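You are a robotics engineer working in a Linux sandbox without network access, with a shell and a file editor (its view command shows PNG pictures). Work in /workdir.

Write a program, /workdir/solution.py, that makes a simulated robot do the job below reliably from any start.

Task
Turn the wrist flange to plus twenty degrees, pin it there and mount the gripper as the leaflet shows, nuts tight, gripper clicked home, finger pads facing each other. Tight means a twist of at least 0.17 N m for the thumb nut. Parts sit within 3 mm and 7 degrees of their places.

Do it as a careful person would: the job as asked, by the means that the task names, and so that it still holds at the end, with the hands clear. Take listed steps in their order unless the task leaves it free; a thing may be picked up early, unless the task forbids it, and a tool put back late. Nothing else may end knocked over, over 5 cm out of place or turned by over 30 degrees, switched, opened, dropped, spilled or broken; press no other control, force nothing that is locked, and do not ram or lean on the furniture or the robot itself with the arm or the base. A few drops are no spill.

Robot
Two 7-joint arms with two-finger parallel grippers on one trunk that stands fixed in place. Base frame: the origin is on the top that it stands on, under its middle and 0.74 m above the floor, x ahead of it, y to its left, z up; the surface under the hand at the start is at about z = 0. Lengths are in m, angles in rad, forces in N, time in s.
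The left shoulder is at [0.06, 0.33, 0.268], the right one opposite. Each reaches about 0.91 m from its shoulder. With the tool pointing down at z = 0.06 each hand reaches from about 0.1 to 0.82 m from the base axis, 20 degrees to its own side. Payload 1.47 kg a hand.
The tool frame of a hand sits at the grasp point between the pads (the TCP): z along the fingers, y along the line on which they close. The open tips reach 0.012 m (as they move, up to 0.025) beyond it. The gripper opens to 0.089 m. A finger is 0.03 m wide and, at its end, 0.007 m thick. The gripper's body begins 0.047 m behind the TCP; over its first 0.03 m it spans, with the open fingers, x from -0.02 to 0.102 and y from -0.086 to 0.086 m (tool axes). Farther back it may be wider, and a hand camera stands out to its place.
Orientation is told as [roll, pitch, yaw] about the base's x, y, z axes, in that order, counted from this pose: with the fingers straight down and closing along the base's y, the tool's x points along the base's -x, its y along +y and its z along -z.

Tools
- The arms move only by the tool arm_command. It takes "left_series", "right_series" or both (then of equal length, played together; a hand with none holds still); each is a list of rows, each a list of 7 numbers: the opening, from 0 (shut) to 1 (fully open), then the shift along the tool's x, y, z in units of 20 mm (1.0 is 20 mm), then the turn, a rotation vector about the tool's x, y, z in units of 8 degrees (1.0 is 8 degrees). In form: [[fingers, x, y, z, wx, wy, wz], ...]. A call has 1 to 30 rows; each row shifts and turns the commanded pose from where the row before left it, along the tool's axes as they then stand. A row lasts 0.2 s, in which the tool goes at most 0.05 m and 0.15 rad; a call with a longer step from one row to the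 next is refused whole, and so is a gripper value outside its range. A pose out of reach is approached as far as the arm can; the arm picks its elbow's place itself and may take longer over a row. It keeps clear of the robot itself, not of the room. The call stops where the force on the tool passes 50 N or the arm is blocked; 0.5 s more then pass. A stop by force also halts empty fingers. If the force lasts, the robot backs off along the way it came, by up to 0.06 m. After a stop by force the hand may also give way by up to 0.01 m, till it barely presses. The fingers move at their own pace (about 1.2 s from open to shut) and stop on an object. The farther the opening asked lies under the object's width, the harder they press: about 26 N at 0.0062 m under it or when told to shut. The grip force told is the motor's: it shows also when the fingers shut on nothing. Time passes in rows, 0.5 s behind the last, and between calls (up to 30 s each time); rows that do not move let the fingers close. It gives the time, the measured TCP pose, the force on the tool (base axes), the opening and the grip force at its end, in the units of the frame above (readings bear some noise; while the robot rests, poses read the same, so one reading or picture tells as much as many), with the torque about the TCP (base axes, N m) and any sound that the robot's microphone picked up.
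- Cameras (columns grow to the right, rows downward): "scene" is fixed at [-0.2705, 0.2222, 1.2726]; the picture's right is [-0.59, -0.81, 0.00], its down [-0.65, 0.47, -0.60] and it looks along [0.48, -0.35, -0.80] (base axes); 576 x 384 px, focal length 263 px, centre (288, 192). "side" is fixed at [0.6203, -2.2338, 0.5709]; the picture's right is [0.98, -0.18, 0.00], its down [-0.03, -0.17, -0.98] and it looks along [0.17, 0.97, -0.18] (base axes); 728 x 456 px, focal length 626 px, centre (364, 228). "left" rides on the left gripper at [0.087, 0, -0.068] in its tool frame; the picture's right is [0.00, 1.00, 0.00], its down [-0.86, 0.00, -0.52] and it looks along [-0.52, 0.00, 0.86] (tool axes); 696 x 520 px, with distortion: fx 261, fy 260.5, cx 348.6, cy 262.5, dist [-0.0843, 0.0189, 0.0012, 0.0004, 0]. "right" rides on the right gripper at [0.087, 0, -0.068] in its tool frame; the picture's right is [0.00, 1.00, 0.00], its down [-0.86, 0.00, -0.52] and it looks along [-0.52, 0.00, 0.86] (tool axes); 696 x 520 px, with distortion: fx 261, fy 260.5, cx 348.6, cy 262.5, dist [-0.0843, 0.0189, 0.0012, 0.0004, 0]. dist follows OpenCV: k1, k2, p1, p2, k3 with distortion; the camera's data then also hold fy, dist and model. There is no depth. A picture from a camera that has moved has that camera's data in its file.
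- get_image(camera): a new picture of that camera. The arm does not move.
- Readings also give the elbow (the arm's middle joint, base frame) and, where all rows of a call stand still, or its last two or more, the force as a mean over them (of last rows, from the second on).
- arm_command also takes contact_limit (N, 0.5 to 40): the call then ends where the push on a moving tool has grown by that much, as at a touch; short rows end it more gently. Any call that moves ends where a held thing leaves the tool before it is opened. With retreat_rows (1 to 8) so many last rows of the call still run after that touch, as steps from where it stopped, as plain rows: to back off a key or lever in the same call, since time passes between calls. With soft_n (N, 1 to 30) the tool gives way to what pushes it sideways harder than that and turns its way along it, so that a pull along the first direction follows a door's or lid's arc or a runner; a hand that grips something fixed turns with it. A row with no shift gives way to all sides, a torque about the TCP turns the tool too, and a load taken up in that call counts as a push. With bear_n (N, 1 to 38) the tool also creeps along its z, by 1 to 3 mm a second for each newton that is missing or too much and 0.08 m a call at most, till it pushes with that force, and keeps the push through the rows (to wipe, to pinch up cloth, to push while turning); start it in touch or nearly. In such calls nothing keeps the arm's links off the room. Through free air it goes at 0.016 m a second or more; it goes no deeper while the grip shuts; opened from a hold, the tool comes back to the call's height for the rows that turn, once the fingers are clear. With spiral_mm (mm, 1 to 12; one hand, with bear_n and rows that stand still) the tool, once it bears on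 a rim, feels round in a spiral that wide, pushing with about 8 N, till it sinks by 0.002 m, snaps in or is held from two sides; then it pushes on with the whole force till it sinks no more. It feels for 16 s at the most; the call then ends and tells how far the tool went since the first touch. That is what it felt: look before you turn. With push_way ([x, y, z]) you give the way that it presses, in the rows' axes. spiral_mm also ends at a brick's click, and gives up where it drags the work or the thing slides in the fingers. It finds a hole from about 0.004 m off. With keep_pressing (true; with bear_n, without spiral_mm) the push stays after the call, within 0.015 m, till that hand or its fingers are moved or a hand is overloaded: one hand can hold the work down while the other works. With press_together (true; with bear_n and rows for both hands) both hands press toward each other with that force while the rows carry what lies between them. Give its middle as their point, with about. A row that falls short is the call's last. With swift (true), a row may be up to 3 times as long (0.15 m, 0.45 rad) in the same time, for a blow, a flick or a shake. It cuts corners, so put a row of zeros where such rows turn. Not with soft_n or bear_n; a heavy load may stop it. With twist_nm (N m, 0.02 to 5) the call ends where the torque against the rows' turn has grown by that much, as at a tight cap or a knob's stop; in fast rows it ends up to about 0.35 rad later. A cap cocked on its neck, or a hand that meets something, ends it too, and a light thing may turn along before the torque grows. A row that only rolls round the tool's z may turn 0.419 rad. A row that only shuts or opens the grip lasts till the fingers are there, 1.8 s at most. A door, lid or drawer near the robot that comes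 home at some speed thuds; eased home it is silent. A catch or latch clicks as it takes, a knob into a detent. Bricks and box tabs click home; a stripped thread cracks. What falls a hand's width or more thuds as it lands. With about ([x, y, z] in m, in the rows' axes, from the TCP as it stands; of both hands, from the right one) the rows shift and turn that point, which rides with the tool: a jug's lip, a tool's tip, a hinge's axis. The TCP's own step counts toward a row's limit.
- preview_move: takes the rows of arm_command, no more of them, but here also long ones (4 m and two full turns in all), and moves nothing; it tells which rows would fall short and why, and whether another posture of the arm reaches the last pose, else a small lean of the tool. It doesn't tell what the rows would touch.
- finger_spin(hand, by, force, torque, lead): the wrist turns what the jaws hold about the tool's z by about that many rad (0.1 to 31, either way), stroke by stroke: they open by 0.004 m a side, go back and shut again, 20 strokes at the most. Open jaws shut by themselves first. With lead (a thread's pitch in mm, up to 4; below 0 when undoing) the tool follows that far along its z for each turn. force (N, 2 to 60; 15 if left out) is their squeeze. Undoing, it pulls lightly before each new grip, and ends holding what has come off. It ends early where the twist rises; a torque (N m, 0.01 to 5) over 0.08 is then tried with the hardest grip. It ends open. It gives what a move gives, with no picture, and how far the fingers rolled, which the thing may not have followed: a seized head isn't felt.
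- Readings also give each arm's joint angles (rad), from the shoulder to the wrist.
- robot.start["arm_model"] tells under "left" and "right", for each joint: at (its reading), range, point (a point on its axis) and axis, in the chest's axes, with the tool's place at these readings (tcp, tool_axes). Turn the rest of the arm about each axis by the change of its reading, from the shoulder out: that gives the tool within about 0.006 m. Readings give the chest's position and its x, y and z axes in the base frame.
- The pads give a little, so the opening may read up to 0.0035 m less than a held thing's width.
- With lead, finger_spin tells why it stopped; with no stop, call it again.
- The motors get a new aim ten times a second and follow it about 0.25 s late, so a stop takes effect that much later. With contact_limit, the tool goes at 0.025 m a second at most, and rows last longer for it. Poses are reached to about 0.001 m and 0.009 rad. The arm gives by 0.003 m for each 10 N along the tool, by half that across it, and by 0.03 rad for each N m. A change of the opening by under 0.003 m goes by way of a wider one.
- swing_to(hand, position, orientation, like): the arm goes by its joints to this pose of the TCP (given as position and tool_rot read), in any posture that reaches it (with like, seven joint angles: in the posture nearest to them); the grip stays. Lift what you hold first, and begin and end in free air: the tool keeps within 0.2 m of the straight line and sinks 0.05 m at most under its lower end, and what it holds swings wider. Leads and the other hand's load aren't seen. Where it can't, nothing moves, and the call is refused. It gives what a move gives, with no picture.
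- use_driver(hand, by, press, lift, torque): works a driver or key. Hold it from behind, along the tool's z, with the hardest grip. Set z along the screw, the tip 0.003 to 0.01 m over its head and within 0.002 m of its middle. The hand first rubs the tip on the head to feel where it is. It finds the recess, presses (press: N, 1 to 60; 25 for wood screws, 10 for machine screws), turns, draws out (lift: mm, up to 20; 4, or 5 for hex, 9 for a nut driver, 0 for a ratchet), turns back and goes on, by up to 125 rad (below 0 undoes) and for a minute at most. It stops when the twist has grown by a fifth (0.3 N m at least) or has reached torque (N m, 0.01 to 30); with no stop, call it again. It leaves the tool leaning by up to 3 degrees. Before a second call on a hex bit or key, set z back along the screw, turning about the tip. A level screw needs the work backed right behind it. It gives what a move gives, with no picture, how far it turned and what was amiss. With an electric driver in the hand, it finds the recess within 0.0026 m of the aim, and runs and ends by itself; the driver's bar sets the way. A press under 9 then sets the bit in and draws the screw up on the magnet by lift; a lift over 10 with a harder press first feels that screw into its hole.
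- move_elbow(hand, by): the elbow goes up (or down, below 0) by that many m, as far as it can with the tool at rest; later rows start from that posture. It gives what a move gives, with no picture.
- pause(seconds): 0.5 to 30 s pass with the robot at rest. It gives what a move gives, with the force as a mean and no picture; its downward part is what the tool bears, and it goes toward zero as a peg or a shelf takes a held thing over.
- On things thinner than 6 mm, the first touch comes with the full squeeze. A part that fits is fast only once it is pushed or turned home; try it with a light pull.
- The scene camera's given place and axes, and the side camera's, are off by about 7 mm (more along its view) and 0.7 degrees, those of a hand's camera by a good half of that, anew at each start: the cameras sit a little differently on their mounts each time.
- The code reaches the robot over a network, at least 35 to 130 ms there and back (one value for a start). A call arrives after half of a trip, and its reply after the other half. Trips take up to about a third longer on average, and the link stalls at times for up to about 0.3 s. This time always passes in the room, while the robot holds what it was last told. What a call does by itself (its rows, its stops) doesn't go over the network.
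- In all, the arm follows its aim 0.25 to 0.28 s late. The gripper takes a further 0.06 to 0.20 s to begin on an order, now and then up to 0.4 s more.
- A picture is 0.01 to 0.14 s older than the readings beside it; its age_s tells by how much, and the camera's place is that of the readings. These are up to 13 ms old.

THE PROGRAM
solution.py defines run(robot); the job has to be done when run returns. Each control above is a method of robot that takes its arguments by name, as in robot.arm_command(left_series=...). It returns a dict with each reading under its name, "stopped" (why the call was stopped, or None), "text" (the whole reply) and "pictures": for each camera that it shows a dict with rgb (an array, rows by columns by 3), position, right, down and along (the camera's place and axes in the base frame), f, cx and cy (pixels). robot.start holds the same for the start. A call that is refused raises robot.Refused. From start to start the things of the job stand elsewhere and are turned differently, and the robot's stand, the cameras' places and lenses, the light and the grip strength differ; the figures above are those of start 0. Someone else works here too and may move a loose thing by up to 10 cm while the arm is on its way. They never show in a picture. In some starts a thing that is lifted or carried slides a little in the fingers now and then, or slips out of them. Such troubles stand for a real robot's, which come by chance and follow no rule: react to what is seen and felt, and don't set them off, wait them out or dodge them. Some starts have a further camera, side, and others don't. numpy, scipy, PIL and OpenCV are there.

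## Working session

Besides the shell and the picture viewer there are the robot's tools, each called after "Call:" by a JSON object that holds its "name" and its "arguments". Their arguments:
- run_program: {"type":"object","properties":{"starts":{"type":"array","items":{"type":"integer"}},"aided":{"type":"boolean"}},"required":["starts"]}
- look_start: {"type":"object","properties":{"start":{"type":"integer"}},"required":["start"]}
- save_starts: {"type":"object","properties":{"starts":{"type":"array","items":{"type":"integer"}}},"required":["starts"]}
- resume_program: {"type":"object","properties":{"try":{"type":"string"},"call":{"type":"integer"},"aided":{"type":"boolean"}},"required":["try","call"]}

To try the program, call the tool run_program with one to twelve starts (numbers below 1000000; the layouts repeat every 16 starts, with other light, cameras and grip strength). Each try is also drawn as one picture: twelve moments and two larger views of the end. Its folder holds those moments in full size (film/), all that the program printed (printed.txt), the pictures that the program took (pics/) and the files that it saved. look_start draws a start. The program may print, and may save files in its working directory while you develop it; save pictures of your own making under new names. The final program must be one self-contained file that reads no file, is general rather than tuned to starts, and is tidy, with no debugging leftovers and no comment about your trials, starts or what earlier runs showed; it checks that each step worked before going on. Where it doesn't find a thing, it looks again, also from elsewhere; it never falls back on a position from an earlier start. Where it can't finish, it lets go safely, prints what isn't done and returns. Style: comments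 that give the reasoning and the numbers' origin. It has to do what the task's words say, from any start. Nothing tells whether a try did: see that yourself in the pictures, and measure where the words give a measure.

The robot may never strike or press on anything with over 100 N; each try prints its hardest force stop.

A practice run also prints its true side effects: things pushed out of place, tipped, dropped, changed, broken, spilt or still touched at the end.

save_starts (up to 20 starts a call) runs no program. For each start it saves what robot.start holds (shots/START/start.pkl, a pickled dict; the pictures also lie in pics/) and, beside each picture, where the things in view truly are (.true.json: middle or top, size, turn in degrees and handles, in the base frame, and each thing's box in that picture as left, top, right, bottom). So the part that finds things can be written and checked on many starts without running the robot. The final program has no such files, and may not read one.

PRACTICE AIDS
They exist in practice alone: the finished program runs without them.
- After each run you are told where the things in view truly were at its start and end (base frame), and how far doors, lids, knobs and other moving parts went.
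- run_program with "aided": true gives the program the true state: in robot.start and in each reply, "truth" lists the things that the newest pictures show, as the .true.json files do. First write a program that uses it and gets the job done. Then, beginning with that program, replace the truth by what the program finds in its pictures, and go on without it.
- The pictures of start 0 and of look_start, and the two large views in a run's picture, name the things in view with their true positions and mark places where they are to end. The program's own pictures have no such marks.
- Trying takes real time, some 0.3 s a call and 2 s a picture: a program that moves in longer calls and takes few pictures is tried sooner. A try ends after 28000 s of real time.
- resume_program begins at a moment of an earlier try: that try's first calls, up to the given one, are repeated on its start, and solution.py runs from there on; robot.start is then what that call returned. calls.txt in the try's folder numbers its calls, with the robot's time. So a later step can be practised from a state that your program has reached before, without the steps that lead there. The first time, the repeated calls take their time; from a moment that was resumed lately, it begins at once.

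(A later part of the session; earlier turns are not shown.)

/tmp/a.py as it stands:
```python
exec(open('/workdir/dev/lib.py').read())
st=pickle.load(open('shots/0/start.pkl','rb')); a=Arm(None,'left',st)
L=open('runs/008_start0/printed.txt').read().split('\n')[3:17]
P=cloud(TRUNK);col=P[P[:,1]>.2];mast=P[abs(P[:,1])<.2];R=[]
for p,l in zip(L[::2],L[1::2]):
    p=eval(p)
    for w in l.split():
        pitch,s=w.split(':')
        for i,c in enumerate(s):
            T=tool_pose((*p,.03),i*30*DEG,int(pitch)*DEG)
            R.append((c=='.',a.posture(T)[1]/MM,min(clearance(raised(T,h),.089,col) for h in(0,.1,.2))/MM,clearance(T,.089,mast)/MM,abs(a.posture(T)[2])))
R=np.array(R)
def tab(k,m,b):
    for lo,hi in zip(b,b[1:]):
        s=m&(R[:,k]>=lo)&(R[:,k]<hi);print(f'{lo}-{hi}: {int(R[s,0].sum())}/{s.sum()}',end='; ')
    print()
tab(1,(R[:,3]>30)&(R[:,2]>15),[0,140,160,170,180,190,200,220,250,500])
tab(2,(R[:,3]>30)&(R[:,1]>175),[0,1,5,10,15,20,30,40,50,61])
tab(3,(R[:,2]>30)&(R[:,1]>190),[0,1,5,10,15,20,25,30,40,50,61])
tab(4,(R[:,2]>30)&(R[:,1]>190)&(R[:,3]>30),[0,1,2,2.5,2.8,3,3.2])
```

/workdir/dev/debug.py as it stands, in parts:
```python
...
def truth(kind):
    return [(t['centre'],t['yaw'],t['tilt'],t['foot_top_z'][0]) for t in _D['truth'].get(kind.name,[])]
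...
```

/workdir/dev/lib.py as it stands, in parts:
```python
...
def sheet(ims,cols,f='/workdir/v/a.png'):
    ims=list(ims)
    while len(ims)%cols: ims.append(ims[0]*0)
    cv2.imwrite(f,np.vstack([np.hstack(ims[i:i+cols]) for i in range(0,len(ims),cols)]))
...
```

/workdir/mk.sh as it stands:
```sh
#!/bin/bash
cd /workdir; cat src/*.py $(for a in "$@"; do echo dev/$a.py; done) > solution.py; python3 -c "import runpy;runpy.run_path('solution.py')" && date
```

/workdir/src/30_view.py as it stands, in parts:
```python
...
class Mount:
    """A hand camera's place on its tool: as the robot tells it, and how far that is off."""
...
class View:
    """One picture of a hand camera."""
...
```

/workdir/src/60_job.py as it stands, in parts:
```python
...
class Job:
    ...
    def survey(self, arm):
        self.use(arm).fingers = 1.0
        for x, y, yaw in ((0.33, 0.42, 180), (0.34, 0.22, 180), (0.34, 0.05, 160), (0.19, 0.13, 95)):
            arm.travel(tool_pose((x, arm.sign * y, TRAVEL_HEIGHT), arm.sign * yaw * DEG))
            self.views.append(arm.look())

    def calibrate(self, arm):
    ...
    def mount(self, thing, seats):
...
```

```bash
cd /workdir; cut -c1-260 runs/009_start0/log.txt | head -80; nproc; free -g
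```

```text
[20 34s v10] calib left [2.94 1.72 3.06] [ 0.1  -0.24  0.52] [280.18  10.83] -0.34 -0.03 0.8
[39 65s v19] calib right [-4.12 -1.86 -1.75] [ 0.23 -0.25  0.82] [279.99  10.34] -0.26 0.07 0.83
[50 90s v19] settle 5 [ 0.9   0.57 -0.2 ]
[54 94s v20] angle 18.98 0.76
[55 94s v20] plan index pin 193 left 2.57 yaw 126.0 123.63 lean 0.0 True
[57 102s v21] refine index pin [-0.68 -0.21] 0.0 [337.27 138.66] 0.78
[59 104s v22] refine index pin [ 0.17 -0.35] 0.0 [336.89 138.74] 0.57
[62 107s v22] settle 2 [-0.21  0.14  0.29]
[63 107s v23] refine index pin [-0.42 -0.34] -0.0 [336.89 139.29] 0.58
[65 109s v24] in hand [-0.83 -0.13 -0.95] [ 4.73 -0.02] 0.48
[65 109s v24] in hand [ 0.05 -0.15 -0.  ] [ 0. -0.] 0.5
[68 114s v25] in hand [-0.39 -0.39  3.11] [-1.12  0.06] 0.57
[68 114s v25] in hand [ 1.3  -0.34 -0.  ] [-0.    0.02] 0.48
[75 119s v25] settle 5 [ 0.52 -0.78 -0.5 ]
[76 123s v25] push 6 [-0.52 -0.72  2.  ] [-0.2 -0.3  0.9] [([0.227, -0.009, 0.109], -132.0, 0, 0.085)]
[77 125s v25] push 12 [-0.42 -0.92  2.  ] [ 0.4 -1.5  0.1] [([0.227, -0.009, 0.109], -131.0, 0, 0.085)]
[78 126s v25] push 25 [-0.02 -1.22  2.  ] [-6.1 -0.5 15.9] [([0.228, -0.009, 0.109], -132.0, 0, 0.085)]
[82 130s v26] refine index pin [-0.89  0.5 ] -0.0 [228.08  -6.73] 0.5
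[82 130s v26] done [([0.227, -0.009, 0.109], -131.0, 0, 0.085)]
[83 130s v26] plan dowel 216 left 6.61 yaw 146.0 -161.37 lean 15.0 True
[85 137s v27] refine dowel [-1.17  0.52] -0.0 [270.87 165.94] 0.72
[87 138s v28] refine dowel [ 0.41 -1.14] -0.0 [269.67 165.92] 0.87
[89 141s v28] settle 1 [-0.14  0.08 -0.59]
[90 141s v29] refine dowel [ 0.09 -0.51] 0.0 [269.16 166.01] 0.62
[92 142s v30] in hand [ 0.16 -0.13  0.31] [-1.93  0.18] 0.52
[92 142s v30] in hand [-0.42 -0.07  0.  ] [-0.    0.06] 0.49
[95 147s v31] in hand [-0.52 -0.07  1.29] [-1.09  0.12] 0.65
[95 147s v31] in hand [-0.31 -0.05  0.  ] [-0.    0.07] 0.6
[102 152s v31] settle 5 [ 0.1   0.26 -0.19]
[103 154s v31] push 6 [-0.8  -0.96  8.19] [-0.6 -1.3 -0.3] [([0.294, 0.015, 0.118], -56.0, 0, 0.107)]
[104 156s v31] push 12 [-0.1  -0.66 -0.11] [-0.9 -0.6  0. ] [([0.294, 0.015, 0.11], -56.0, 3, 0.099)]
[105 158s v31] push 25 [ 0.5  -0.96 -2.91] [-3.3  4.9 10.7] [([0.294, 0.014, 0.11], -56.0, 3, 0.099)]
[109 162s v32] refine dowel [-1.58 -0.21] -0.0 [292.4  16.5] 0.64
[109 162s v32] done [([0.293, 0.015, 0.11], -56.0, 0, 0.099)]
[111 168s v32] plan adapter plate 23 right 4.82 yaw -6.0 -71.29 lean 0.0 right hand would fall short: row 7, 8, 9, 10 (row 7: the arm would meet the other arm; short by 0.109 m and 0.349 rad; another posture of the arm reaches the last pose)
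[112 168s v32] plan adapter plate 23 right 4.96 yaw 174.0 108.71 lean 0.0 right hand would fall short: row 7, 8, 9, 10 (row 7: the arm would meet the other arm; short by 0.065 m and 0.052 rad; another posture of the arm reaches the last pose)
[113 168s v32] plan adapter plate 23 left 5.31 yaw 174.0 108.63 lean 15.0 True
[115 175s v33] refine adapter plate [-0.    0.38] -0.04 [ 95.04 183.38] 0.85
[117 177s v34] refine adapter plate [-0.51  0.11] -0.04 [ 94.55 183.54] 0.75
[124 184s v34] settle 5 [-0.54  0.33  0.62]
[125 184s v35] refine adapter plate [-0.5   0.01] 0.17 [ 94.05 183.6 ] 0.59
[127 186s v36] in hand [ 0.56 -0.6  -1.09] [0.09 0.01] 0.7
[127 186s v36] in hand [ 0.02 -0.35 -0.  ] [-0.    0.03] 0.58
[130 191s v37] in hand [ 0.45 -0.68 -0.92] [-0.18  0.19] 0.63
[130 191s v37] in hand [ 0.09 -0.44 -0.  ] [-0.  -0.1] 0.52
[137 197s v37] settle 5 [ 0.24 -0.75  0.  ]
[138 199s v37] push 6 [-0.54 -0.25 21.4 ] [ 0.4  0.3 -1.5] [([0.28, 0.01, 0.142], -72.0, 0, 0.131)]
[139 202s v37] push 12 [-0.14 -0.05 -1.  ] [ 0.1 -0.2 -0.1] [([0.28, 0.01, 0.12], -71.0, 0, 0.109)]
[140 203s v37] push 25 [-0.04 -0.25 -1.1 ] [-1.2  4.5 10.9] [([0.28, 0.01, 0.12], -71.0, 0, 0.109)]
[144 207s v38] refine adapter plate [0.94 0.46] -0.26 [280.92  10.08] 0.67
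[144 207s v38] done [([0.28, 0.01, 0.12], -71.0, 0, 0.109)]
[144 207s v38] real 256.72 cpu 12.98
2
               total        used        free      shared  buff/cache   available
Mem:               3           0           3           0           0           3
Swap:              0           0           0
```

```bash
cd /workdir; cut -c1-300 runs/009_start2/log.txt | tail -95
```

```text
[133 194s v37] in hand [ 0.01  0.24 -0.65] [0.56 0.1 ] 0.72
[133 194s v37] in hand [-0.26  0.16 -0.  ] [0.   0.08] 0.69
[140 200s v37] settle 5 [0.01 0.43 0.5 ]
[141 204s v37] push 6 [ 0.09  0.47 -1.1 ] [0. 0. 0.] [([0.28, 0.11, 0.12], -70.0, 0, 0.109)]
[142 205s v37] push 12 [ 0.39  0.37 -1.2 ] [-0.6  0.7  0.8] [([0.28, 0.109, 0.12], -70.0, 0, 0.109)]
[143 207s v37] push 25 [ 0.39  0.37 -1.2 ] [-3.1  3.7 11.2] [([0.28, 0.109, 0.12], -70.0, 0, 0.109)]
[147 210s v38] refine adapter plate [0.82 0.06] 0.25 [279.76 109.19] 0.7
[147 210s v38] done [([0.28, 0.109, 0.12], -70.0, 0, 0.109)]
[149 217s v38] plan thumb nut 44 right 1.96 yaw -139.0 -86.35 lean 0.0 True
[151 223s v39] refine thumb nut [-0.17  1.02] 0.0 [ 293.98 -182.83] 0.83
[153 224s v40] refine thumb nut [-0.12 -0.  ] -0.0 [ 293.95 -182.95] 0.68
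[160 231s v40] settle 5 [0.55 0.05 0.4 ]
[161 231s v41] refine thumb nut [-0.61  0.79] -0.0 [ 293.   -183.27] 0.62
[163 232s v42] in hand [-1.61 -0.39  2.93] [-2.94  0.16] 0.73
[163 232s v42] in hand [ 0.09 -0.36  0.  ] [0.   0.11] 0.67
[166 238s v43] in hand [-1.35 -0.5   2.23] [-1.74  0.19] 0.83
[166 238s v43] in hand [ 0.3  -0.34  0.  ] [-0.    0.12] 0.69
[173 244s v43] settle 5 [0.35 0.12 0.4 ]
[174 246s v43] push 4 [-0.55 -0.32  9.  ] [-0.3  0.1 -0.1] [([0.269, 0.142, 0.141], 124.0, 1, 0.131), ([0.22, 0.005, 0.01], 136.0, 0, 0.0)]
[176 314s v44]    > finger_spin fingers rolled: 19.373 | strokes: 7
[176 314s v44] spin [-1.35 -2.02  6.3 ] [0.5 0.6 0.8] [([0.268, 0.141, 0.134], 99.0, 0, 0.125), ([0.22, 0.005, 0.01], 136.0, 0, 0.0)]
[177 381s v44]    > finger_spin fingers rolled: 15.533 | strokes: 6
[177 381s v44] spin [-1.65 -1.92  4.8 ] [ 0.1 -0.2  0. ] [([0.268, 0.141, 0.132], -71.0, 0, 0.122), ([0.22, 0.005, 0.01], 136.0, 0, 0.0)]
[178 430s v44]    > finger_spin fingers rolled: 6.999 | strokes: 5 | stopped: the twist at the wrist rose to the torque asked for
[178 430s v44] spin [-0.55 -1.62  3.7 ] [0.2 0.6 0.6] [([0.269, 0.141, 0.13], -101.0, 0, 0.121), ([0.22, 0.005, 0.01], 136.0, 0, 0.0)]
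[182 433s v45] refine thumb nut [0.88 0.74] 0.0 [268.54 141.24] 0.8
[182 433s v45] done [([0.269, 0.141, 0.13], -101.0, 0, 0.121), ([0.22, 0.005, 0.01], 136.0, 0, 0.0)]
[185 444s v45] plan thumb nut 12 left 2.12 yaw 91.0 124.85 lean 0.0 True
[187 451s v46] refine thumb nut [0.32 0.44] -0.0 [219.47   4.9 ] 0.83
[189 452s v47] refine thumb nut [-0.03  0.28] 0.0 [219.3    4.68] 0.68
[196 459s v47] settle 5 [0.5  0.48 0.  ]
[197 459s v48] refine thumb nut [ 0.35 -0.21] 0.0 [219.19   5.07] 0.7
[199 460s v49] in hand [-1.26  0.03  1.9 ] [-3.59  0.  ] 0.57
[199 460s v49] in hand [-1.8  -0.01  0.  ] [ 0.   -0.01] 0.5
[202 466s v50] in hand [-2.19 -0.01  2.92] [-3.94 -0.  ] 0.71
[202 466s v50] in hand [-1.98  0.12  0.  ] [-0.   -0.02] 0.59
[209 472s v50] settle 5 [ 0.43 -0.25  0.5 ]
[210 474s v50] push 4 [0.27 0.05 5.2 ] [ 0.   0.1 -0.5] [([0.269, 0.141, 0.13], -102.0, 0, 0.121), ([0.291, 0.079, 0.137], 170.0, 0, 0.127)]
[212 536s v51]    > finger_spin fingers rolled: 18.326 | strokes: 7
[212 536s v51] spin [-0.33  0.95  1.9 ] [-0.5  0.  -0.6] [([0.269, 0.141, 0.13], -101.0, 0, 0.121), ([0.291, 0.079, 0.134], -160.0, 0, 0.124)]
[213 597s v51]    > finger_spin fingers rolled: 15.708 | strokes: 6
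[213 597s v51] spin [-0.03  0.75 -1.5 ] [-0.4  0.3 -0.4] [([0.269, 0.141, 0.13], -101.0, 0, 0.121), ([0.291, 0.079, 0.131], 22.0, 0, 0.122)]
[214 632s v51]    > finger_spin fingers rolled: 4.189 | strokes: 4 | stopped: the twist at the wrist rose to the torque asked for
[214 632s v51] spin [-0.23  0.95 -2.5 ] [-0.1  0.4 -0.1] [([0.269, 0.141, 0.13], -101.0, 0, 0.121), ([0.291, 0.079, 0.13], 152.0, 0, 0.121)]
[218 635s v52] refine thumb nut [-0.46  0.35] -0.0 [291.03  78.48] 0.71
[218 635s v52] done [([0.269, 0.141, 0.13], -101.0, 0, 0.121), ([0.291, 0.079, 0.13], 152.0, 0, 0.121)]
[220 642s v52] plan air gripper 33 right 1.69 yaw 116.0 -71.35 lean 0.0 True
[222 646s v53] refine air gripper [ 0.12 -0.12] -0.32 [ 267.95 -275.16] 0.76
[224 648s v54] refine air gripper [-0.19 -0.18] 0.23 [ 267.7  -275.06] 0.65
[231 656s v54] settle 5 [-0.5   0.44 -0.73]
[232 656s v55] refine air gripper [-0.55  0.32] -0.44 [ 267.75 -274.43] 0.66
[234 658s v56] in hand [ 0.45 -0.48 -0.53] [-0.82  0.88] 0.67
[234 658s v56] in hand [-0.07 -0.44 -0.  ] [-0.    0.88] 0.65
[238 668s v57] in hand [-0.08 -0.53 -0.62] [0.41 0.72] 0.62
[238 668s v57] in hand [-0.47 -0.48 -0.  ] [0.   0.72] 0.57
[245 674s v57] settle 5 [ 0.48 -0.6  -0.01]
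[246 676s v57] push 6 [-0.28  0.    6.61] [ 0.2 -0.3 -2.3] [([0.28, 0.11, 0.159], 109.0, 0, 0.128)]
[247 678s v57] push 12 [0.02 0.1  6.61] [ 0.6  0.2 -2.5] [([0.28, 0.11, 0.159], 109.0, 0, 0.128)]
[248 680s v57] push 25 [0.02 0.9  4.11] [ -4.  -10.   17.6] [([0.28, 0.111, 0.158], 109.0, 1, 0.127)]
[252 684s v58] refine air gripper [-1.51  0.87] -0.68 [279.86 107.94] 0.69
[252 684s v58] done [([0.28, 0.109, 0.152], 109.0, 0, 0.122)]
[253 684s v58] plan gripper finger 17 right 1.97 yaw -131.0 18.65 lean 0.0 True
[255 688s v59] refine gripper finger [-0.31 -0.46] -0.8 [ 199.67 -157.05] 0.49
[257 689s v60] refine gripper finger [-0.13 -0.62] 0.4 [ 199.17 -157.43] 0.46
[264 697s v60] settle 5 [ 0.67  0.47 -0.2 ]
[265 697s v61] refine gripper finger [ 0.03 -0.36] 0.02 [ 198.95 -157.72] 0.47
[267 698s v62] in hand [-0.33 -0.03  0.55] [0.34 0.31] 0.28
[267 698s v62] in hand [ 0.27 -0.03  0.  ] [-0.    0.27] 0.28
[270 707s v63] in hand [-2.91 -0.09  2.76] [3.33 0.31] 0.51
[270 707s v63] in hand [ 0.42 -0.11 -0.  ] [ 0.   -0.14] 0.29
[277 713s v63] settle 5 [-0.6   0.18 -0.3 ]
[278 715s v63]    > arm_command heard: snap
[278 715s v63] push 6 [ 1.4   0.62 -0.8 ] [0.2 0.5 0.5] [([0.295, 0.115, 0.195], 109.0, 0, 0.171), ([0.216, -0.044, 0.024], 11.0, 0, 0.0)]
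[279 716s v63] push 12 [ 1.3   0.62 -0.8 ] [ 0.7 -1.5  6.8] [([0.295, 0.115, 0.195], 109.0, 0, 0.171), ([0.216, -0.044, 0.024], 11.0, 0, 0.0)]
[280 717s v63] push 25 [ 1.2   0.62 -0.8 ] [ 1.8 -1.3  5.7] [([0.295, 0.115, 0.195], 109.0, 0, 0.171), ([0.216, -0.044, 0.024], 11.0, 0, 0.0)]
[284 722s v64] refine gripper finger [-1.12 -0.26] -5.96 [296.91 114.1 ] 0.51
[284 722s v64] done [([0.295, 0.115, 0.195], 109.0, 0, 0.171), ([0.216, -0.044, 0.024], 11.0, 0, 0.0)]
[287 731s v64] plan gripper finger 13 left 1.93 yaw 101.0 19.85 lean 0.0 True
[289 739s v65] refine gripper finger [-0.24  0.47] -1.33 [215.91 -44.76] 0.7
[291 740s v66] refine gripper finger [-0.22  0.32] 1.0 [215.64 -44.49] 0.73
[298 748s v66] settle 5 [-0.46 -0.49 -0.8 ]
[299 748s v67] refine gripper finger [0.03 0.08] 0.09 [215.65 -44.4 ] 0.65
[301 749s v68] in hand [ 2.39  0.08 -2.46] [-1.44  0.03] 0.56
[301 749s v68] in hand [-0.94  0.   -0.  ] [0.   0.03] 0.34
[304 755s v69] in hand [ 7.36  0.04 -5.26] [-5.76  0.08] 0.72
[304 755s v69] in hand [ 0.14 -0.    0.  ] [-0.   -0.26] 0.31
[306 757s v69] settle 1 [-0.05 -0.16 -0.3 ]
[307 760s v69] push 6 [ 1.05  0.06 -0.9 ] [ 1.2 -0.4  0.8] [([0.295, 0.115, 0.195], 109.0, 0, 0.171), ([0.265, 0.104, 0.195], -70.0, 0, 0.171)]
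[308 762s v69]    > arm_command heard: pop
[308 762s v69] push 12 [ 0.75  0.26 -1.  ] [ 1.3 -1.1  0.2] [([0.294, 0.115, 0.195], 109.0, 0, 0.171), ([0.265, 0.105, 0.195], -70.0, 0, 0.171)]
[309 763s v69]    > arm_command heard: snap
[309 763s v69] push 25 [ 1.65 -0.54 -1.1 ] [-3.   3.7 13.2] [([0.295, 0.115, 0.195], 109.0, 0, 0.171), ([0.265, 0.104, 0.195], -70.0, 0, 0.171)]
[313 768s v70] refine gripper finger [ 0.82 -0.4 ] -1.0 [263.34 103.26] 0.68
[313 768s v70] done [([0.295, 0.115, 0.195], 109.0, 0, 0.171), ([0.265, 0.104, 0.195], -70.0, 0, 0.171)]
[315 776s v70] real 985.83 cpu 17.8
```

View /workdir/start0/pics/000_scene.png

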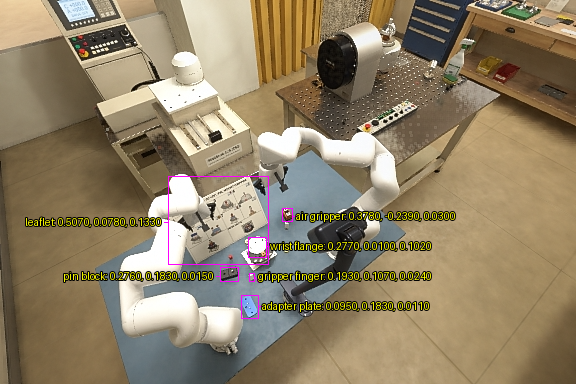

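```bash
cd /workdir; cat >> dev/lib.py <<'EOF'
def load(run,err=True):
    ds=pickle.load(open(f'/workdir/runs/{run}/views.pk','rb')); ms=[Mount(),Mount()]; vs=[]
    for d in ds:
        v=View(dict(d['cam'],rgb=cv2.imdecode(d['png'],1)[:,:,::-1].copy()),ms[d['mount']],d['tool'],d['opening'])
        if err: v.mount.error=d['error']
        v.truth=d['truth']; v.no=len(vs); v.side=d['mount']; v.call=d['call']; vs.append(v)
    return vs
EOF
python3 - <<'EOF'
exec(open('/workdir/dev/lib.py').read())
vs=load('009_start0')
ims=[]
for i in [0,1,2,3,4,5,11,12,13,14,6,7]:
    im=cv2.resize(vs[i].raw[:,:,::-1],None,fx=.7,fy=.7,interpolation=cv2.INTER_AREA); cv2.putText(im,str(i),(5,20),0,.7,(0,255,255),2); ims.append(im)
sheet(ims,4)
print(json.dumps({k:v[0] for k,v in vs[19].truth.items()}))
EOF
```

```text
{"index pin": {"name": "index pin", "centre": [0.337, 0.138, 0.024], "size": [0.017, 0.017, 0.047], "yaw": -129.0, "tilt": 0, "foot_top_z": [0.0, 0.047]}, "dowel": {"name": "dowel", "centre": [0.27, 0.165, 0.033], "size": [0.008, 0.008, 0.022], "yaw": -109.0, "tilt": 0, "foot_top_z": [0.022, 0.044]}, "adapter plate": {"name": "adapter plate", "centre": [0.095, 0.183, 0.011], "size": [0.09, 0.048, 0.021], "yaw": -6.0, "tilt": 0, "foot_top_z": [0.0, 0.021]}, "gripper finger": {"name": "gripper finger", "centre": [0.193, 0.107, 0.024], "size": [0.018, 0.019, 0.048], "yaw": -105.0, "tilt": 0, "foot_top_z": [0.0, 0.048]}, "thumb nut": {"name": "thumb nut", "centre": [0.371, 0.025, 0.01], "size": [0.025, 0.025, 0.019], "yaw": -166.0, "tilt": 0, "foot_top_z": [0.0, 0.019]}, "air gripper": {"name": "air gripper", "centre": [0.378, -0.239, 0.03], "size": [0.038, 0.054, 0.06], "yaw": 79.0, "tilt": 0, "foot_top_z": [0.0, 0.06]}, "leaflet": {"name": "leaflet", "centre": [0.507, 0.078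, 0.133], "size": [0.42, 0.193, 0.265], "yaw": -93.0, "tilt": 0, "foot_top_z": [0.0, 0.265]}, "wrist flange": {"name": "wrist flange", "centre": [0.277, 0.01, 0.102], "handles": [[0.225, 0.01, 0.103]], "moves": "turns", "axis": [0.0, 0.0, 1.0], "pivot": [0.28, 0.01, 0.0], "now": -0.0, "shut_open": [-45.0, 45.0]}, "pin block": {"name": "pin block", "centre": [0.276, 0.183, 0.015], "size": [0.08, 0.04, 0.03], "yaw": -109.0, "tilt": 0, "foot_top_z": [0.0, 0.03]}}
```

View /workdir/v/a.png

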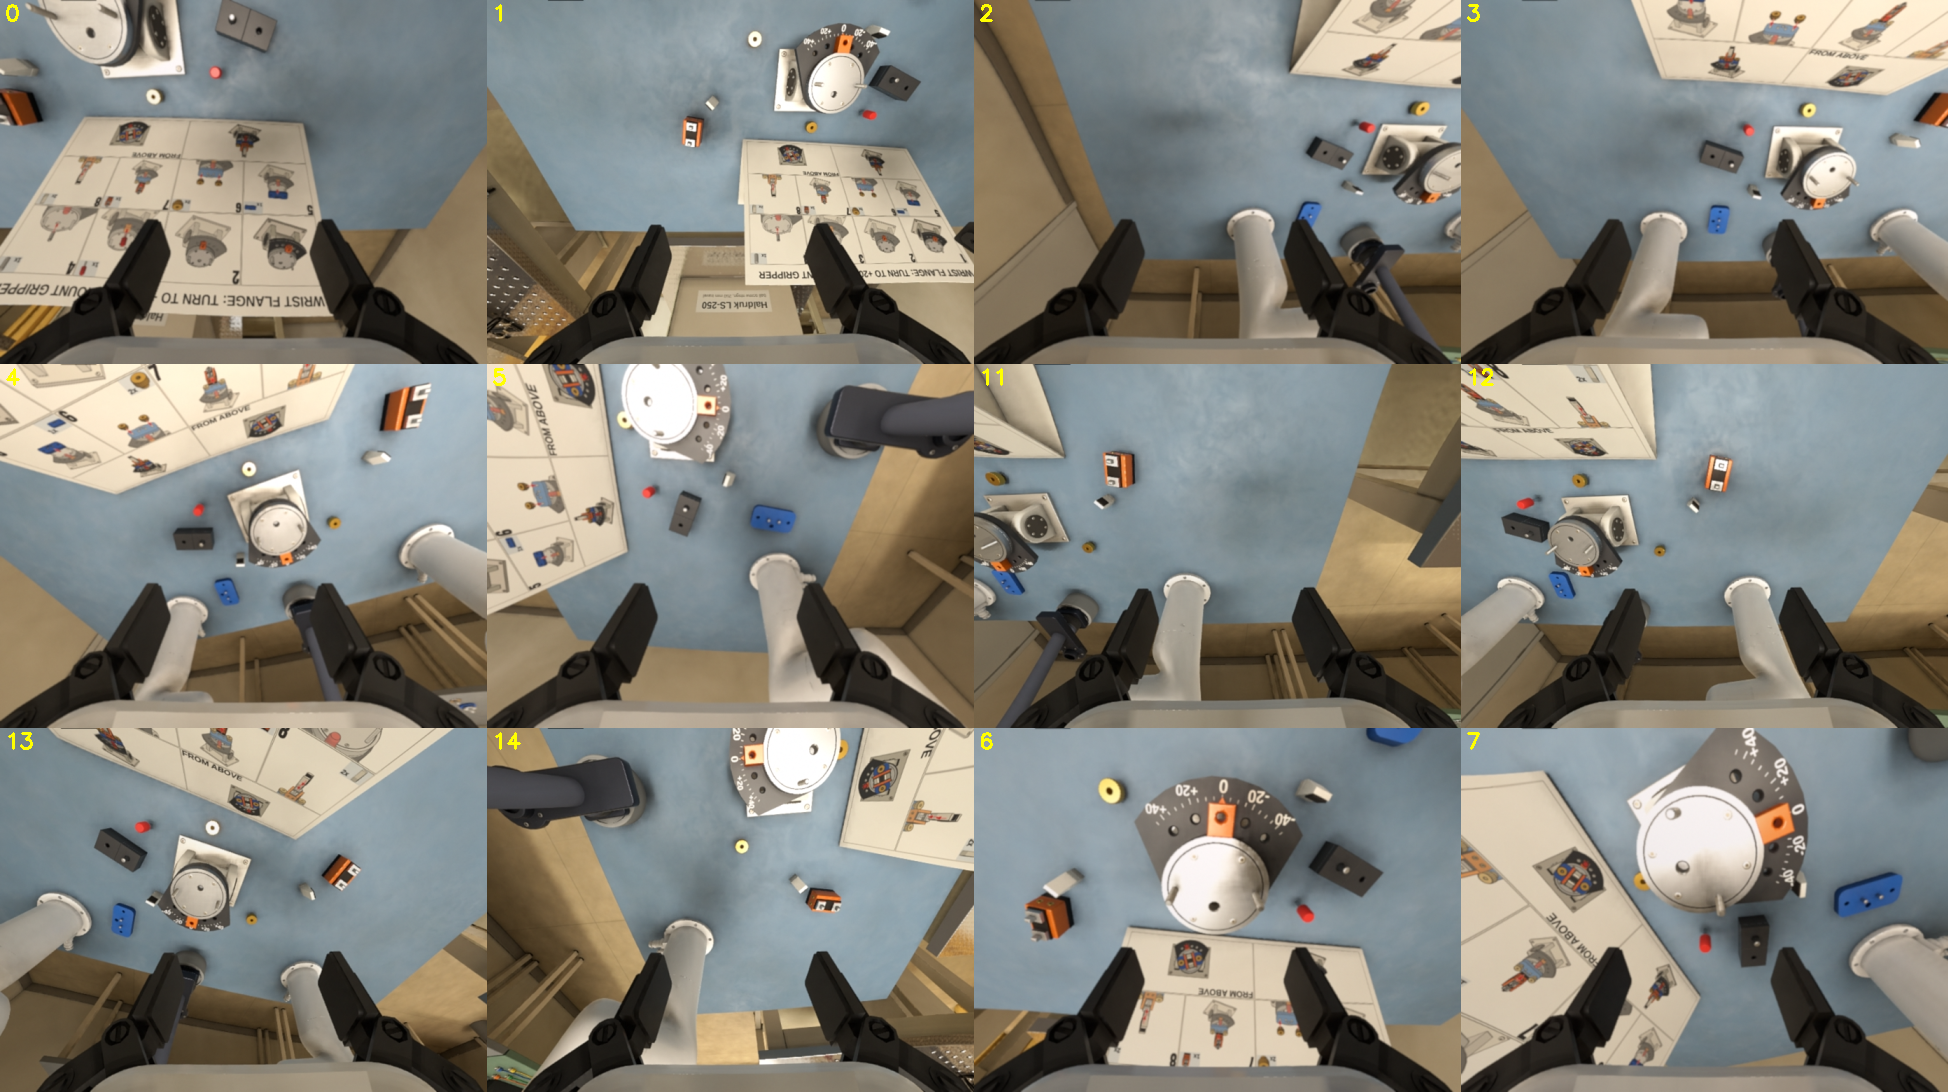

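```bash
cd /workdir; cat > dev/only_survey.py <<'EOF'

def _w(s):
    for arm in s.arms:
        s.survey(arm)
        if s.stand is None: s.find_stand()
        s.calibrate(arm)
Job.work=_w
EOF
./mk.sh debug aid only_survey
```

```text
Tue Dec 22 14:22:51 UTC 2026
```

Call:
{"name": "run_program", "arguments": {"starts": [1,3,4,5,6,7,8,9,10,11,12,13], "aided": true}}

```text
start 1: the program ran to its end; ended at 64 s after 39 calls; force stops 0; side effects: none; picture: runs/010_start1/film.png
truly, at the start (base frame, m): index pin middle [0.342, -0.041, 0.024], turned -143.0 degrees; dowel middle [0.266, 0.218, 0.033], turned -96.0 degrees; adapter plate middle [0.37, 0.225, 0.011], turned 168.0 degrees; gripper finger middle [0.34, -0.254, 0.024], turned -37.0 degrees; gripper finger middle [0.099, -0.058, 0.024], turned 134.0 degrees; thumb nut middle [0.359, -0.132, 0.01], turned 79.0 degrees; thumb nut middle [0.099, 0.015, 0.01], turned 83.0 degrees; air gripper middle [0.233, -0.079, 0.03], turned -99.0 degrees; leaflet middle [0.546, 0.019, 0.133], turned -90.0 degrees; pin block middle [0.268, 0.238, 0.015], turned -96.0 degrees; wrist flange middle [0.227, 0.06, 0.102], turned to -0.0 degrees (shut -45.0, open 45.0)
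truly, at the end (base frame, m): index pin middle [0.342, -0.041, 0.024], turned -143.0 degrees; dowel middle [0.266, 0.218, 0.033], turned -96.0 degrees; adapter plate middle [0.37, 0.225, 0.011], turned 168.0 degrees; gripper finger middle [0.34, -0.254, 0.024], turned -37.0 degrees; gripper finger middle [0.099, -0.058, 0.024], turned 134.0 degrees; thumb nut middle [0.359, -0.132, 0.01], turned 79.0 degrees; thumb nut middle [0.099, 0.015, 0.01], turned 83.0 degrees; air gripper middle [0.233, -0.079, 0.03], turned -99.0 degrees; wrist flange middle [0.227, 0.06, 0.102], turned to -0.0 degrees (shut -45.0, open 45.0); pin block middle [0.268, 0.238, 0.015], turned -96.0 degrees; leaflet middle [0.546, 0.019, 0.133], turned -90.0 degrees
truly, parts that move: wrist flange turns from -45 (shut) to 45 (open) degrees: -0 at the start, -0 to -0 on the way, -0 at the end

start 3: the program ran to its end; ended at 68 s after 39 calls; force stops 0; side effects: none; picture: runs/010_start3/film.png
truly, at the start (base frame, m): index pin middle [0.135, 0.218, 0.024], turned -48.0 degrees; dowel middle [0.306, 0.167, 0.033], turned -105.0 degrees; adapter plate middle [0.086, 0.082, 0.011], turned -74.0 degrees; gripper finger middle [0.168, -0.238, 0.024], turned 173.0 degrees; gripper finger middle [0.391, -0.202, 0.024], turned 167.0 degrees; thumb nut middle [0.325, -0.056, 0.01], turned 167.0 degrees; thumb nut middle [0.118, -0.209, 0.01], turned -132.0 degrees; air gripper middle [0.252, -0.225, 0.03], turned -173.0 degrees; leaflet middle [0.531, 0.143, 0.133], turned -99.0 degrees; wrist flange middle [0.227, 0.01, 0.102], turned to -0.0 degrees (shut -45.0, open 45.0); pin block middle [0.311, 0.186, 0.015], turned -105.0 degrees
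truly, at the end (base frame, m): index pin middle [0.135, 0.218, 0.024], turned -48.0 degrees; dowel middle [0.306, 0.167, 0.033], turned -105.0 degrees; adapter plate middle [0.086, 0.082, 0.011], turned -74.0 degrees; gripper finger middle [0.168, -0.238, 0.024], turned 173.0 degrees; gripper finger middle [0.391, -0.202, 0.024], turned 167.0 degrees; thumb nut middle [0.325, -0.056, 0.01], turned 167.0 degrees; thumb nut middle [0.118, -0.209, 0.01], turned -132.0 degrees; air gripper middle [0.252, -0.225, 0.03], turned -173.0 degrees; wrist flange middle [0.227, 0.01, 0.102], turned to -0.0 degrees (shut -45.0, open 45.0); pin block middle [0.311, 0.186, 0.015], turned -105.0 degrees; leaflet middle [0.531, 0.143, 0.133], turned -99.0 degrees
truly, parts that move: wrist flange turns from -45 (shut) to 45 (open) degrees: -0 at the start, -0 to -0 on the way, -0 at the end

start 4: the program ran to its end; ended at 69 s after 39 calls; force stops 0; side effects: none; picture: runs/010_start4/film.png
truly, at the start (base frame, m): index pin middle [0.367, 0.164, 0.024], turned 81.0 degrees; adapter plate middle [0.282, 0.2, 0.011], turned 2.0 degrees; gripper finger middle [0.255, -0.08, 0.024], turned -33.0 degrees; gripper finger middle [0.283, -0.154, 0.024], turned -171.0 degrees; thumb nut middle [0.315, -0.064, 0.01], turned -176.0 degrees; air gripper middle [0.377, 0.026, 0.03], turned 29.0 degrees; wrist flange middle [0.227, 0.01, 0.102], turned to -0.0 degrees (shut -45.0, open 45.0); leaflet middle [0.538, 0.014, 0.133], turned -89.0 degrees; pin block middle [0.1, 0.071, 0.015], turned -124.0 degrees
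truly, at the end (base frame, m): index pin middle [0.367, 0.164, 0.024], turned 81.0 degrees; dowel middle [0.089, 0.054, 0.033], turned -124.0 degrees; adapter plate middle [0.282, 0.2, 0.011], turned 2.0 degrees; gripper finger middle [0.255, -0.08, 0.024], turned -33.0 degrees; gripper finger middle [0.283, -0.154, 0.024], turned -171.0 degrees; thumb nut middle [0.066, 0.173, 0.01], turned 36.0 degrees; thumb nut middle [0.315, -0.064, 0.01], turned -176.0 degrees; air gripper middle [0.377, 0.026, 0.03], turned 29.0 degrees; wrist flange middle [0.227, 0.01, 0.102], turned to -0.0 degrees (shut -45.0, open 45.0); pin block middle [0.1, 0.071, 0.015], turned -124.0 degrees; leaflet middle [0.538, 0.014, 0.133], turned -89.0 degrees
truly, parts that move: wrist flange turns from -45 (shut) to 45 (open) degrees: -0 at the start, -0 to -0 on the way, -0 at the end

start 5: the program crashed; ended at 11 s after 3 calls; force stops 0; side effects: none; picture: runs/010_start5/film.png
truly, at the start (base frame, m): index pin middle [0.368, 0.178, 0.024], turned 86.0 degrees; dowel middle [0.271, 0.183, 0.033], turned -96.0 degrees; adapter plate middle [0.34, 0.317, 0.011], turned 94.0 degrees; gripper finger middle [0.27, -0.199, 0.024], turned 169.0 degrees; gripper finger middle [0.402, -0.113, 0.024], turned 164.0 degrees; thumb nut middle [0.083, 0.063, 0.01], turned 11.0 degrees; thumb nut middle [0.12, 0.11, 0.01], turned 159.0 degrees; air gripper middle [0.362, 0.059, 0.03], turned -61.0 degrees; leaflet middle [0.546, 0.096, 0.133], turned -92.0 degrees; wrist flange middle [0.227, 0.06, 0.102], turned to -0.0 degrees (shut -45.0, open 45.0); pin block middle [0.274, 0.203, 0.015], turned -96.0 degrees
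truly, at the end (base frame, m): index pin middle [0.368, 0.178, 0.024], turned 86.0 degrees; dowel middle [0.271, 0.183, 0.033], turned -96.0 degrees; adapter plate middle [0.34, 0.317, 0.011], turned 94.0 degrees; gripper finger middle [0.27, -0.199, 0.024], turned 169.0 degrees; gripper finger middle [0.402, -0.113, 0.024], turned 164.0 degrees; thumb nut middle [0.083, 0.063, 0.01], turned 11.0 degrees; thumb nut middle [0.12, 0.11, 0.01], turned 159.0 degrees; air gripper middle [0.362, 0.059, 0.03], turned -61.0 degrees; pin block middle [0.274, 0.203, 0.015], turned -96.0 degrees; leaflet middle [0.546, 0.096, 0.133], turned -92.0 degrees; wrist flange middle [0.227, 0.06, 0.102], turned to -0.0 degrees (shut -45.0, open 45.0)
truly, parts that move: wrist flange turns from -45 (shut) to 45 (open) degrees: -0 at the start, -0 to -0 on the way, -0 at the end
Traceback (most recent call last):
  File "solution.py", line 886, in run
    try: _run(_Spy(robot))
         ~~~~^^^^^^^^^^^^^
  File "solution.py", line 851, in run
    Job(robot).work()
    ~~~~~~~~~~~~~~~^^
  File "solution.py", line 904, in _w
    s.survey(arm)
    ~~~~~~~~^^^^^
  File "solution.py", line 683, in survey
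    arm.travel(tool_pose((x, arm.sign * y, TRAVEL_HEIGHT), arm.sign * yaw * DEG))
    ~~~~~~~~~~^^^^^^^^^^^^^^^^^^^^^^^^^^^^^^^^^^^^^^^^^^^^^^^^^^^^^^^^^^^^^^^^^^^
  File "solution.py", line 612, in travel
    self.move(self.route(self.aim, target))
    ~~~~~~~~~^^^^^^^^^^^^^^^^^^^^^^^^^^^^^^
  File "solution.py", line 609, in move
    raise Setback(f"the {self.side} arm was stopped on its way")
<run_path>.Setback: the left arm was stopped on its way

start 6: the program ran to its end; ended at 66 s after 39 calls; force stops 0; side effects: none; picture: runs/010_start6/film.png
truly, at the start (base frame, m): index pin middle [0.376, 0.074, 0.024], turned -63.0 degrees; dowel middle [0.304, 0.257, 0.033], turned -56.0 degrees; adapter plate middle [0.305, -0.048, 0.011], turned -128.0 degrees; gripper finger middle [0.45, -0.072, 0.024], turned 120.0 degrees; gripper finger middle [0.204, -0.039, 0.024], turned -77.0 degrees; thumb nut middle [0.436, 0.271, 0.01], turned -89.0 degrees; thumb nut middle [0.111, -0.084, 0.01], turned 109.0 degrees; air gripper middle [0.412, 0.196, 0.03], turned 147.0 degrees; wrist flange middle [0.277, 0.11, 0.102], turned to -0.0 degrees (shut -45.0, open 45.0); leaflet middle [0.592, 0.161, 0.133], turned -86.0 degrees; pin block middle [0.293, 0.273, 0.015], turned -56.0 degrees
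truly, at the end (base frame, m): index pin middle [0.376, 0.074, 0.024], turned -63.0 degrees; dowel middle [0.304, 0.257, 0.033], turned -56.0 degrees; adapter plate middle [0.305, -0.048, 0.011], turned -128.0 degrees; gripper finger middle [0.45, -0.072, 0.024], turned 120.0 degrees; gripper finger middle [0.204, -0.039, 0.024], turned -77.0 degrees; thumb nut middle [0.436, 0.271, 0.01], turned -89.0 degrees; thumb nut middle [0.111, -0.084, 0.01], turned 109.0 degrees; air gripper middle [0.412, 0.196, 0.03], turned 147.0 degrees; wrist flange middle [0.277, 0.11, 0.102], turned to -0.0 degrees (shut -45.0, open 45.0); pin block middle [0.293, 0.273, 0.015], turned -56.0 degrees; leaflet middle [0.592, 0.161, 0.133], turned -86.0 degrees
truly, parts that move: wrist flange turns from -45 (shut) to 45 (open) degrees: -0 at the start, -0 to -0 on the way, -0 at the end

start 7: the program ran to its end; ended at 67 s after 40 calls; force stops 0; side effects: none; picture: runs/010_start7/film.png
truly, at the start (base frame, m): index pin middle [0.304, 0.018, 0.024], turned -122.0 degrees; dowel middle [0.14, 0.042, 0.033], turned -90.0 degrees; adapter plate middle [0.34, 0.124, 0.011], turned 179.0 degrees; gripper finger middle [0.361, -0.158, 0.024], turned 69.0 degrees; gripper finger middle [0.123, -0.16, 0.024], turned -99.0 degrees; thumb nut middle [0.265, -0.396, 0.01], turned 138.0 degrees; thumb nut middle [0.247, -0.222, 0.01], turned -165.0 degrees; air gripper middle [0.196, -0.287, 0.03], turned 157.0 degrees; wrist flange middle [0.227, -0.09, 0.102], turned to -0.0 degrees (shut -45.0, open 45.0); leaflet middle [0.516, -0.214, 0.133], turned -85.0 degrees
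truly, at the end (base frame, m): index pin middle [0.304, 0.018, 0.024], turned -122.0 degrees; dowel middle [0.14, 0.042, 0.033], turned -90.0 degrees; adapter plate middle [0.34, 0.124, 0.011], turned 179.0 degrees; gripper finger middle [0.361, -0.158, 0.024], turned 69.0 degrees; gripper finger middle [0.123, -0.16, 0.024], turned -99.0 degrees; thumb nut middle [0.265, -0.396, 0.01], turned 138.0 degrees; thumb nut middle [0.247, -0.222, 0.01], turned -165.0 degrees; air gripper middle [0.196, -0.287, 0.03], turned 157.0 degrees; wrist flange middle [0.227, -0.09, 0.102], turned to -0.0 degrees (shut -45.0, open 45.0); pin block middle [0.14, 0.062, 0.015], turned -90.0 degrees; leaflet middle [0.516, -0.214, 0.133], turned -85.0 degrees
truly, parts that move: wrist flange turns from -45 (shut) to 45 (open) degrees: -0 at the start, -0 to -0 on the way, -0 at the end

start 8: the program ran to its end; ended at 66 s after 39 calls; force stops 0; side effects: none; picture: runs/010_start8/film.png
truly, at the start (base frame, m): index pin middle [0.326, -0.014, 0.024], turned -152.0 degrees; dowel middle [0.151, 0.167, 0.033], turned -70.0 degrees; adapter plate middle [0.296, 0.238, 0.011], turned -8.0 degrees; gripper finger middle [0.206, -0.293, 0.024], turned 165.0 degrees; gripper finger middle [0.258, -0.205, 0.024], turned 59.0 degrees; thumb nut middle [0.348, -0.064, 0.01], turned -92.0 degrees; thumb nut middle [0.12, 0.017, 0.01], turned -120.0 degrees; air gripper middle [0.018, -0.16, 0.03], turned 55.0 degrees; leaflet middle [0.543, 0.103, 0.133], turned -90.0 degrees; wrist flange middle [0.227, 0.01, 0.102], turned to -0.0 degrees (shut -45.0, open 45.0); pin block middle [0.145, 0.186, 0.015], turned -70.0 degrees
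truly, at the end (base frame, m): index pin middle [0.326, -0.014, 0.024], turned -152.0 degrees; dowel middle [0.151, 0.167, 0.033], turned -70.0 degrees; adapter plate middle [0.296, 0.238, 0.011], turned -8.0 degrees; gripper finger middle [0.206, -0.293, 0.024], turned 165.0 degrees; gripper finger middle [0.258, -0.205, 0.024], turned 59.0 degrees; thumb nut middle [0.348, -0.064, 0.01], turned -92.0 degrees; thumb nut middle [0.12, 0.017, 0.01], turned -120.0 degrees; air gripper middle [0.018, -0.16, 0.03], turned 55.0 degrees; wrist flange middle [0.227, 0.01, 0.102], turned to -0.0 degrees (shut -45.0, open 45.0); pin block middle [0.145, 0.186, 0.015], turned -70.0 degrees; leaflet middle [0.543, 0.103, 0.133], turned -90.0 degrees
truly, parts that move: wrist flange turns from -45 (shut) to 45 (open) degrees: -0 at the start, -0 to -0 on the way, -0 at the end

start 9: the program ran to its end; ended at 67 s after 39 calls; force stops 0; side effects: none; picture: runs/010_start9/film.png
truly, at the start (base frame, m): index pin middle [0.378, 0.277, 0.024], turned -42.0 degrees; dowel middle [0.174, 0.188, 0.033], turned -123.0 degrees; adapter plate middle [0.384, 0.15, 0.011], turned 51.0 degrees; gripper finger middle [0.385, -0.135, 0.024], turned 77.0 degrees; gripper finger middle [0.317, -0.139, 0.024], turned 104.0 degrees; thumb nut middle [0.139, 0.118, 0.01], turned -142.0 degrees; thumb nut middle [0.238, -0.095, 0.01], turned 27.0 degrees; air gripper middle [0.162, -0.252, 0.03], turned 86.0 degrees; wrist flange middle [0.277, 0.01, 0.102], turned to -0.0 degrees (shut -45.0, open 45.0); pin block middle [0.185, 0.205, 0.015], turned -123.0 degrees; leaflet middle [0.604, 0.01, 0.133], turned -90.0 degrees
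truly, at the end (base frame, m): index pin middle [0.378, 0.277, 0.024], turned -42.0 degrees; dowel middle [0.174, 0.188, 0.033], turned -123.0 degrees; adapter plate middle [0.384, 0.15, 0.011], turned 51.0 degrees; gripper finger middle [0.385, -0.135, 0.024], turned 77.0 degrees; gripper finger middle [0.317, -0.139, 0.024], turned 104.0 degrees; thumb nut middle [0.139, 0.118, 0.01], turned -142.0 degrees; thumb nut middle [0.238, -0.095, 0.01], turned 27.0 degrees; air gripper middle [0.162, -0.252, 0.03], turned 86.0 degrees; wrist flange middle [0.277, 0.01, 0.102], turned to -0.0 degrees (shut -45.0, open 45.0); pin block middle [0.185, 0.205, 0.015], turned -123.0 degrees; leaflet middle [0.604, 0.01, 0.133], turned -90.0 degrees
truly, parts that move: wrist flange turns from -45 (shut) to 45 (open) degrees: -0 at the start, -0 to -0 on the way, -0 at the end

start 10: the program ran to its end; ended at 67 s after 39 calls; force stops 0; side effects: none; picture: runs/010_start10/film.png
truly, at the start (base frame, m): index pin middle [0.471, 0.174, 0.024], turned -70.0 degrees; adapter plate middle [0.315, 0.173, 0.011], turned 77.0 degrees; gripper finger middle [0.29, -0.406, 0.024], turned -64.0 degrees; gripper finger middle [0.368, -0.122, 0.024], turned 10.0 degrees; thumb nut middle [0.391, 0.075, 0.01], turned -23.0 degrees; thumb nut middle [0.106, 0.006, 0.01], turned 93.0 degrees; air gripper middle [0.446, 0.044, 0.03], turned -174.0 degrees; wrist flange middle [0.277, 0.01, 0.102], turned to -0.0 degrees (shut -45.0, open 45.0); leaflet middle [0.612, 0.125, 0.133], turned -91.0 degrees
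truly, at the end (base frame, m): index pin middle [0.471, 0.174, 0.024], turned -70.0 degrees; dowel middle [0.125, 0.092, 0.033], turned -91.0 degrees; adapter plate middle [0.315, 0.173, 0.011], turned 77.0 degrees; gripper finger middle [0.29, -0.406, 0.024], turned -64.0 degrees; gripper finger middle [0.368, -0.122, 0.024], turned 10.0 degrees; thumb nut middle [0.391, 0.075, 0.01], turned -23.0 degrees; thumb nut middle [0.106, 0.006, 0.01], turned 93.0 degrees; air gripper middle [0.446, 0.044, 0.03], turned -174.0 degrees; wrist flange middle [0.277, 0.01, 0.102], turned to -0.0 degrees (shut -45.0, open 45.0); pin block middle [0.125, 0.112, 0.015], turned -91.0 degrees; leaflet middle [0.612, 0.125, 0.133], turned -91.0 degrees
truly, parts that move: wrist flange turns from -45 (shut) to 45 (open) degrees: -0 at the start, -0 to -0 on the way, -0 at the end

start 11: the program ran to its end; ended at 68 s after 40 calls; force stops 0; side effects: none; picture: runs/010_start11/film.png
truly, at the start (base frame, m): index pin middle [0.36, 0.186, 0.024], turned 161.0 degrees; dowel middle [0.22, 0.039, 0.033], turned -66.0 degrees; adapter plate middle [0.311, 0.091, 0.011], turned 73.0 degrees; gripper finger middle [0.264, -0.422, 0.024], turned -140.0 degrees; thumb nut middle [0.405, -0.066, 0.01], turned -66.0 degrees; thumb nut middle [0.311, -0.422, 0.01], turned -118.0 degrees; air gripper middle [0.289, -0.275, 0.03], turned -124.0 degrees; wrist flange middle [0.227, -0.09, 0.102], turned to -0.0 degrees (shut -45.0, open 45.0); leaflet middle [0.545, -0.1, 0.133], turned -89.0 degrees; pin block middle [0.211, 0.057, 0.015], turned -66.0 degrees
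truly, at the end (base frame, m): index pin middle [0.36, 0.186, 0.024], turned 161.0 degrees; dowel middle [0.22, 0.039, 0.033], turned -66.0 degrees; adapter plate middle [0.311, 0.091, 0.011], turned 73.0 degrees; gripper finger middle [0.264, -0.422, 0.024], turned -140.0 degrees; gripper finger middle [0.122, -0.031, 0.024], turned 44.0 degrees; thumb nut middle [0.405, -0.066, 0.01], turned -66.0 degrees; thumb nut middle [0.311, -0.422, 0.01], turned -118.0 degrees; air gripper middle [0.289, -0.275, 0.03], turned -124.0 degrees; wrist flange middle [0.227, -0.09, 0.102], turned to -0.0 degrees (shut -45.0, open 45.0); pin block middle [0.211, 0.057, 0.015], turned -66.0 degrees; leaflet middle [0.545, -0.1, 0.133], turned -89.0 degrees
truly, parts that move: wrist flange turns from -45 (shut) to 45 (open) degrees: -0 at the start, -0 to -0 on the way, -0 at the end

start 12: the program ran to its end; ended at 68 s after 39 calls; force stops 0; side effects: none; picture: runs/010_start12/film.png
truly, at the start (base frame, m): index pin middle [0.142, 0.04, 0.024], turned 70.0 degrees; dowel middle [0.286, 0.131, 0.033], turned -63.0 degrees; adapter plate middle [0.171, 0.3, 0.011], turned -87.0 degrees; gripper finger middle [0.236, -0.155, 0.024], turned 107.0 degrees; gripper finger middle [0.17, -0.297, 0.024], turned -129.0 degrees; thumb nut middle [0.227, -0.357, 0.01], turned 108.0 degrees; thumb nut middle [0.306, -0.26, 0.01], turned -68.0 degrees; air gripper middle [0.419, -0.133, 0.03], turned 101.0 degrees; wrist flange middle [0.277, 0.01, 0.102], turned to -0.0 degrees (shut -45.0, open 45.0); leaflet middle [0.576, 0.097, 0.133], turned -93.0 degrees; pin block middle [0.277, 0.149, 0.015], turned -63.0 degrees
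truly, at the end (base frame, m): index pin middle [0.142, 0.04, 0.024], turned 70.0 degrees; dowel middle [0.286, 0.131, 0.033], turned -63.0 degrees; adapter plate middle [0.171, 0.3, 0.011], turned -87.0 degrees; gripper finger middle [0.236, -0.155, 0.024], turned 107.0 degrees; gripper finger middle [0.17, -0.297, 0.024], turned -129.0 degrees; thumb nut middle [0.227, -0.357, 0.01], turned 108.0 degrees; thumb nut middle [0.306, -0.26, 0.01], turned -68.0 degrees; air gripper middle [0.419, -0.133, 0.03], turned 101.0 degrees; wrist flange middle [0.277, 0.01, 0.102], turned to -0.0 degrees (shut -45.0, open 45.0); pin block middle [0.277, 0.149, 0.015], turned -63.0 degrees; leaflet middle [0.576, 0.097, 0.133], turned -93.0 degrees
truly, parts that move: wrist flange turns from -45 (shut) to 45 (open) degrees: -0 at the start, -0 to -0 on the way, -0 at the end

start 13: the program ran to its end; ended at 71 s after 39 calls; force stops 0; side effects: none; picture: runs/010_start13/film.png
truly, at the start (base frame, m): index pin middle [0.264, 0.091, 0.024], turned -72.0 degrees; adapter plate middle [0.346, 0.145, 0.011], turned -170.0 degrees; gripper finger middle [0.322, -0.379, 0.024], turned -130.0 degrees; gripper finger middle [0.298, -0.304, 0.024], turned 152.0 degrees; thumb nut middle [0.087, -0.084, 0.01], turned 19.0 degrees; thumb nut middle [0.25, -0.418, 0.01], turned -101.0 degrees; air gripper middle [0.397, -0.01, 0.03], turned 164.0 degrees; wrist flange middle [0.277, -0.04, 0.102], turned to -0.0 degrees (shut -45.0, open 45.0); leaflet middle [0.543, -0.157, 0.133], turned -88.0 degrees; pin block middle [0.138, 0.071, 0.015], turned -84.0 degrees
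truly, at the end (base frame, m): index pin middle [0.264, 0.091, 0.024], turned -72.0 degrees; dowel middle [0.14, 0.051, 0.033], turned -84.0 degrees; adapter plate middle [0.346, 0.145, 0.011], turned -170.0 degrees; gripper finger middle [0.322, -0.379, 0.024], turned -130.0 degrees; gripper finger middle [0.298, -0.304, 0.024], turned 152.0 degrees; thumb nut middle [0.087, -0.084, 0.01], turned 19.0 degrees; thumb nut middle [0.25, -0.418, 0.01], turned -101.0 degrees; air gripper middle [0.397, -0.01, 0.03], turned 164.0 degrees; wrist flange middle [0.277, -0.04, 0.102], turned to -0.0 degrees (shut -45.0, open 45.0); pin block middle [0.138, 0.071, 0.015], turned -84.0 degrees; leaflet middle [0.543, -0.157, 0.133], turned -88.0 degrees
truly, parts that move: wrist flange turns from -45 (shut) to 45 (open) degrees: -0 at the start, -0 to -0 on the way, -0 at the end
```

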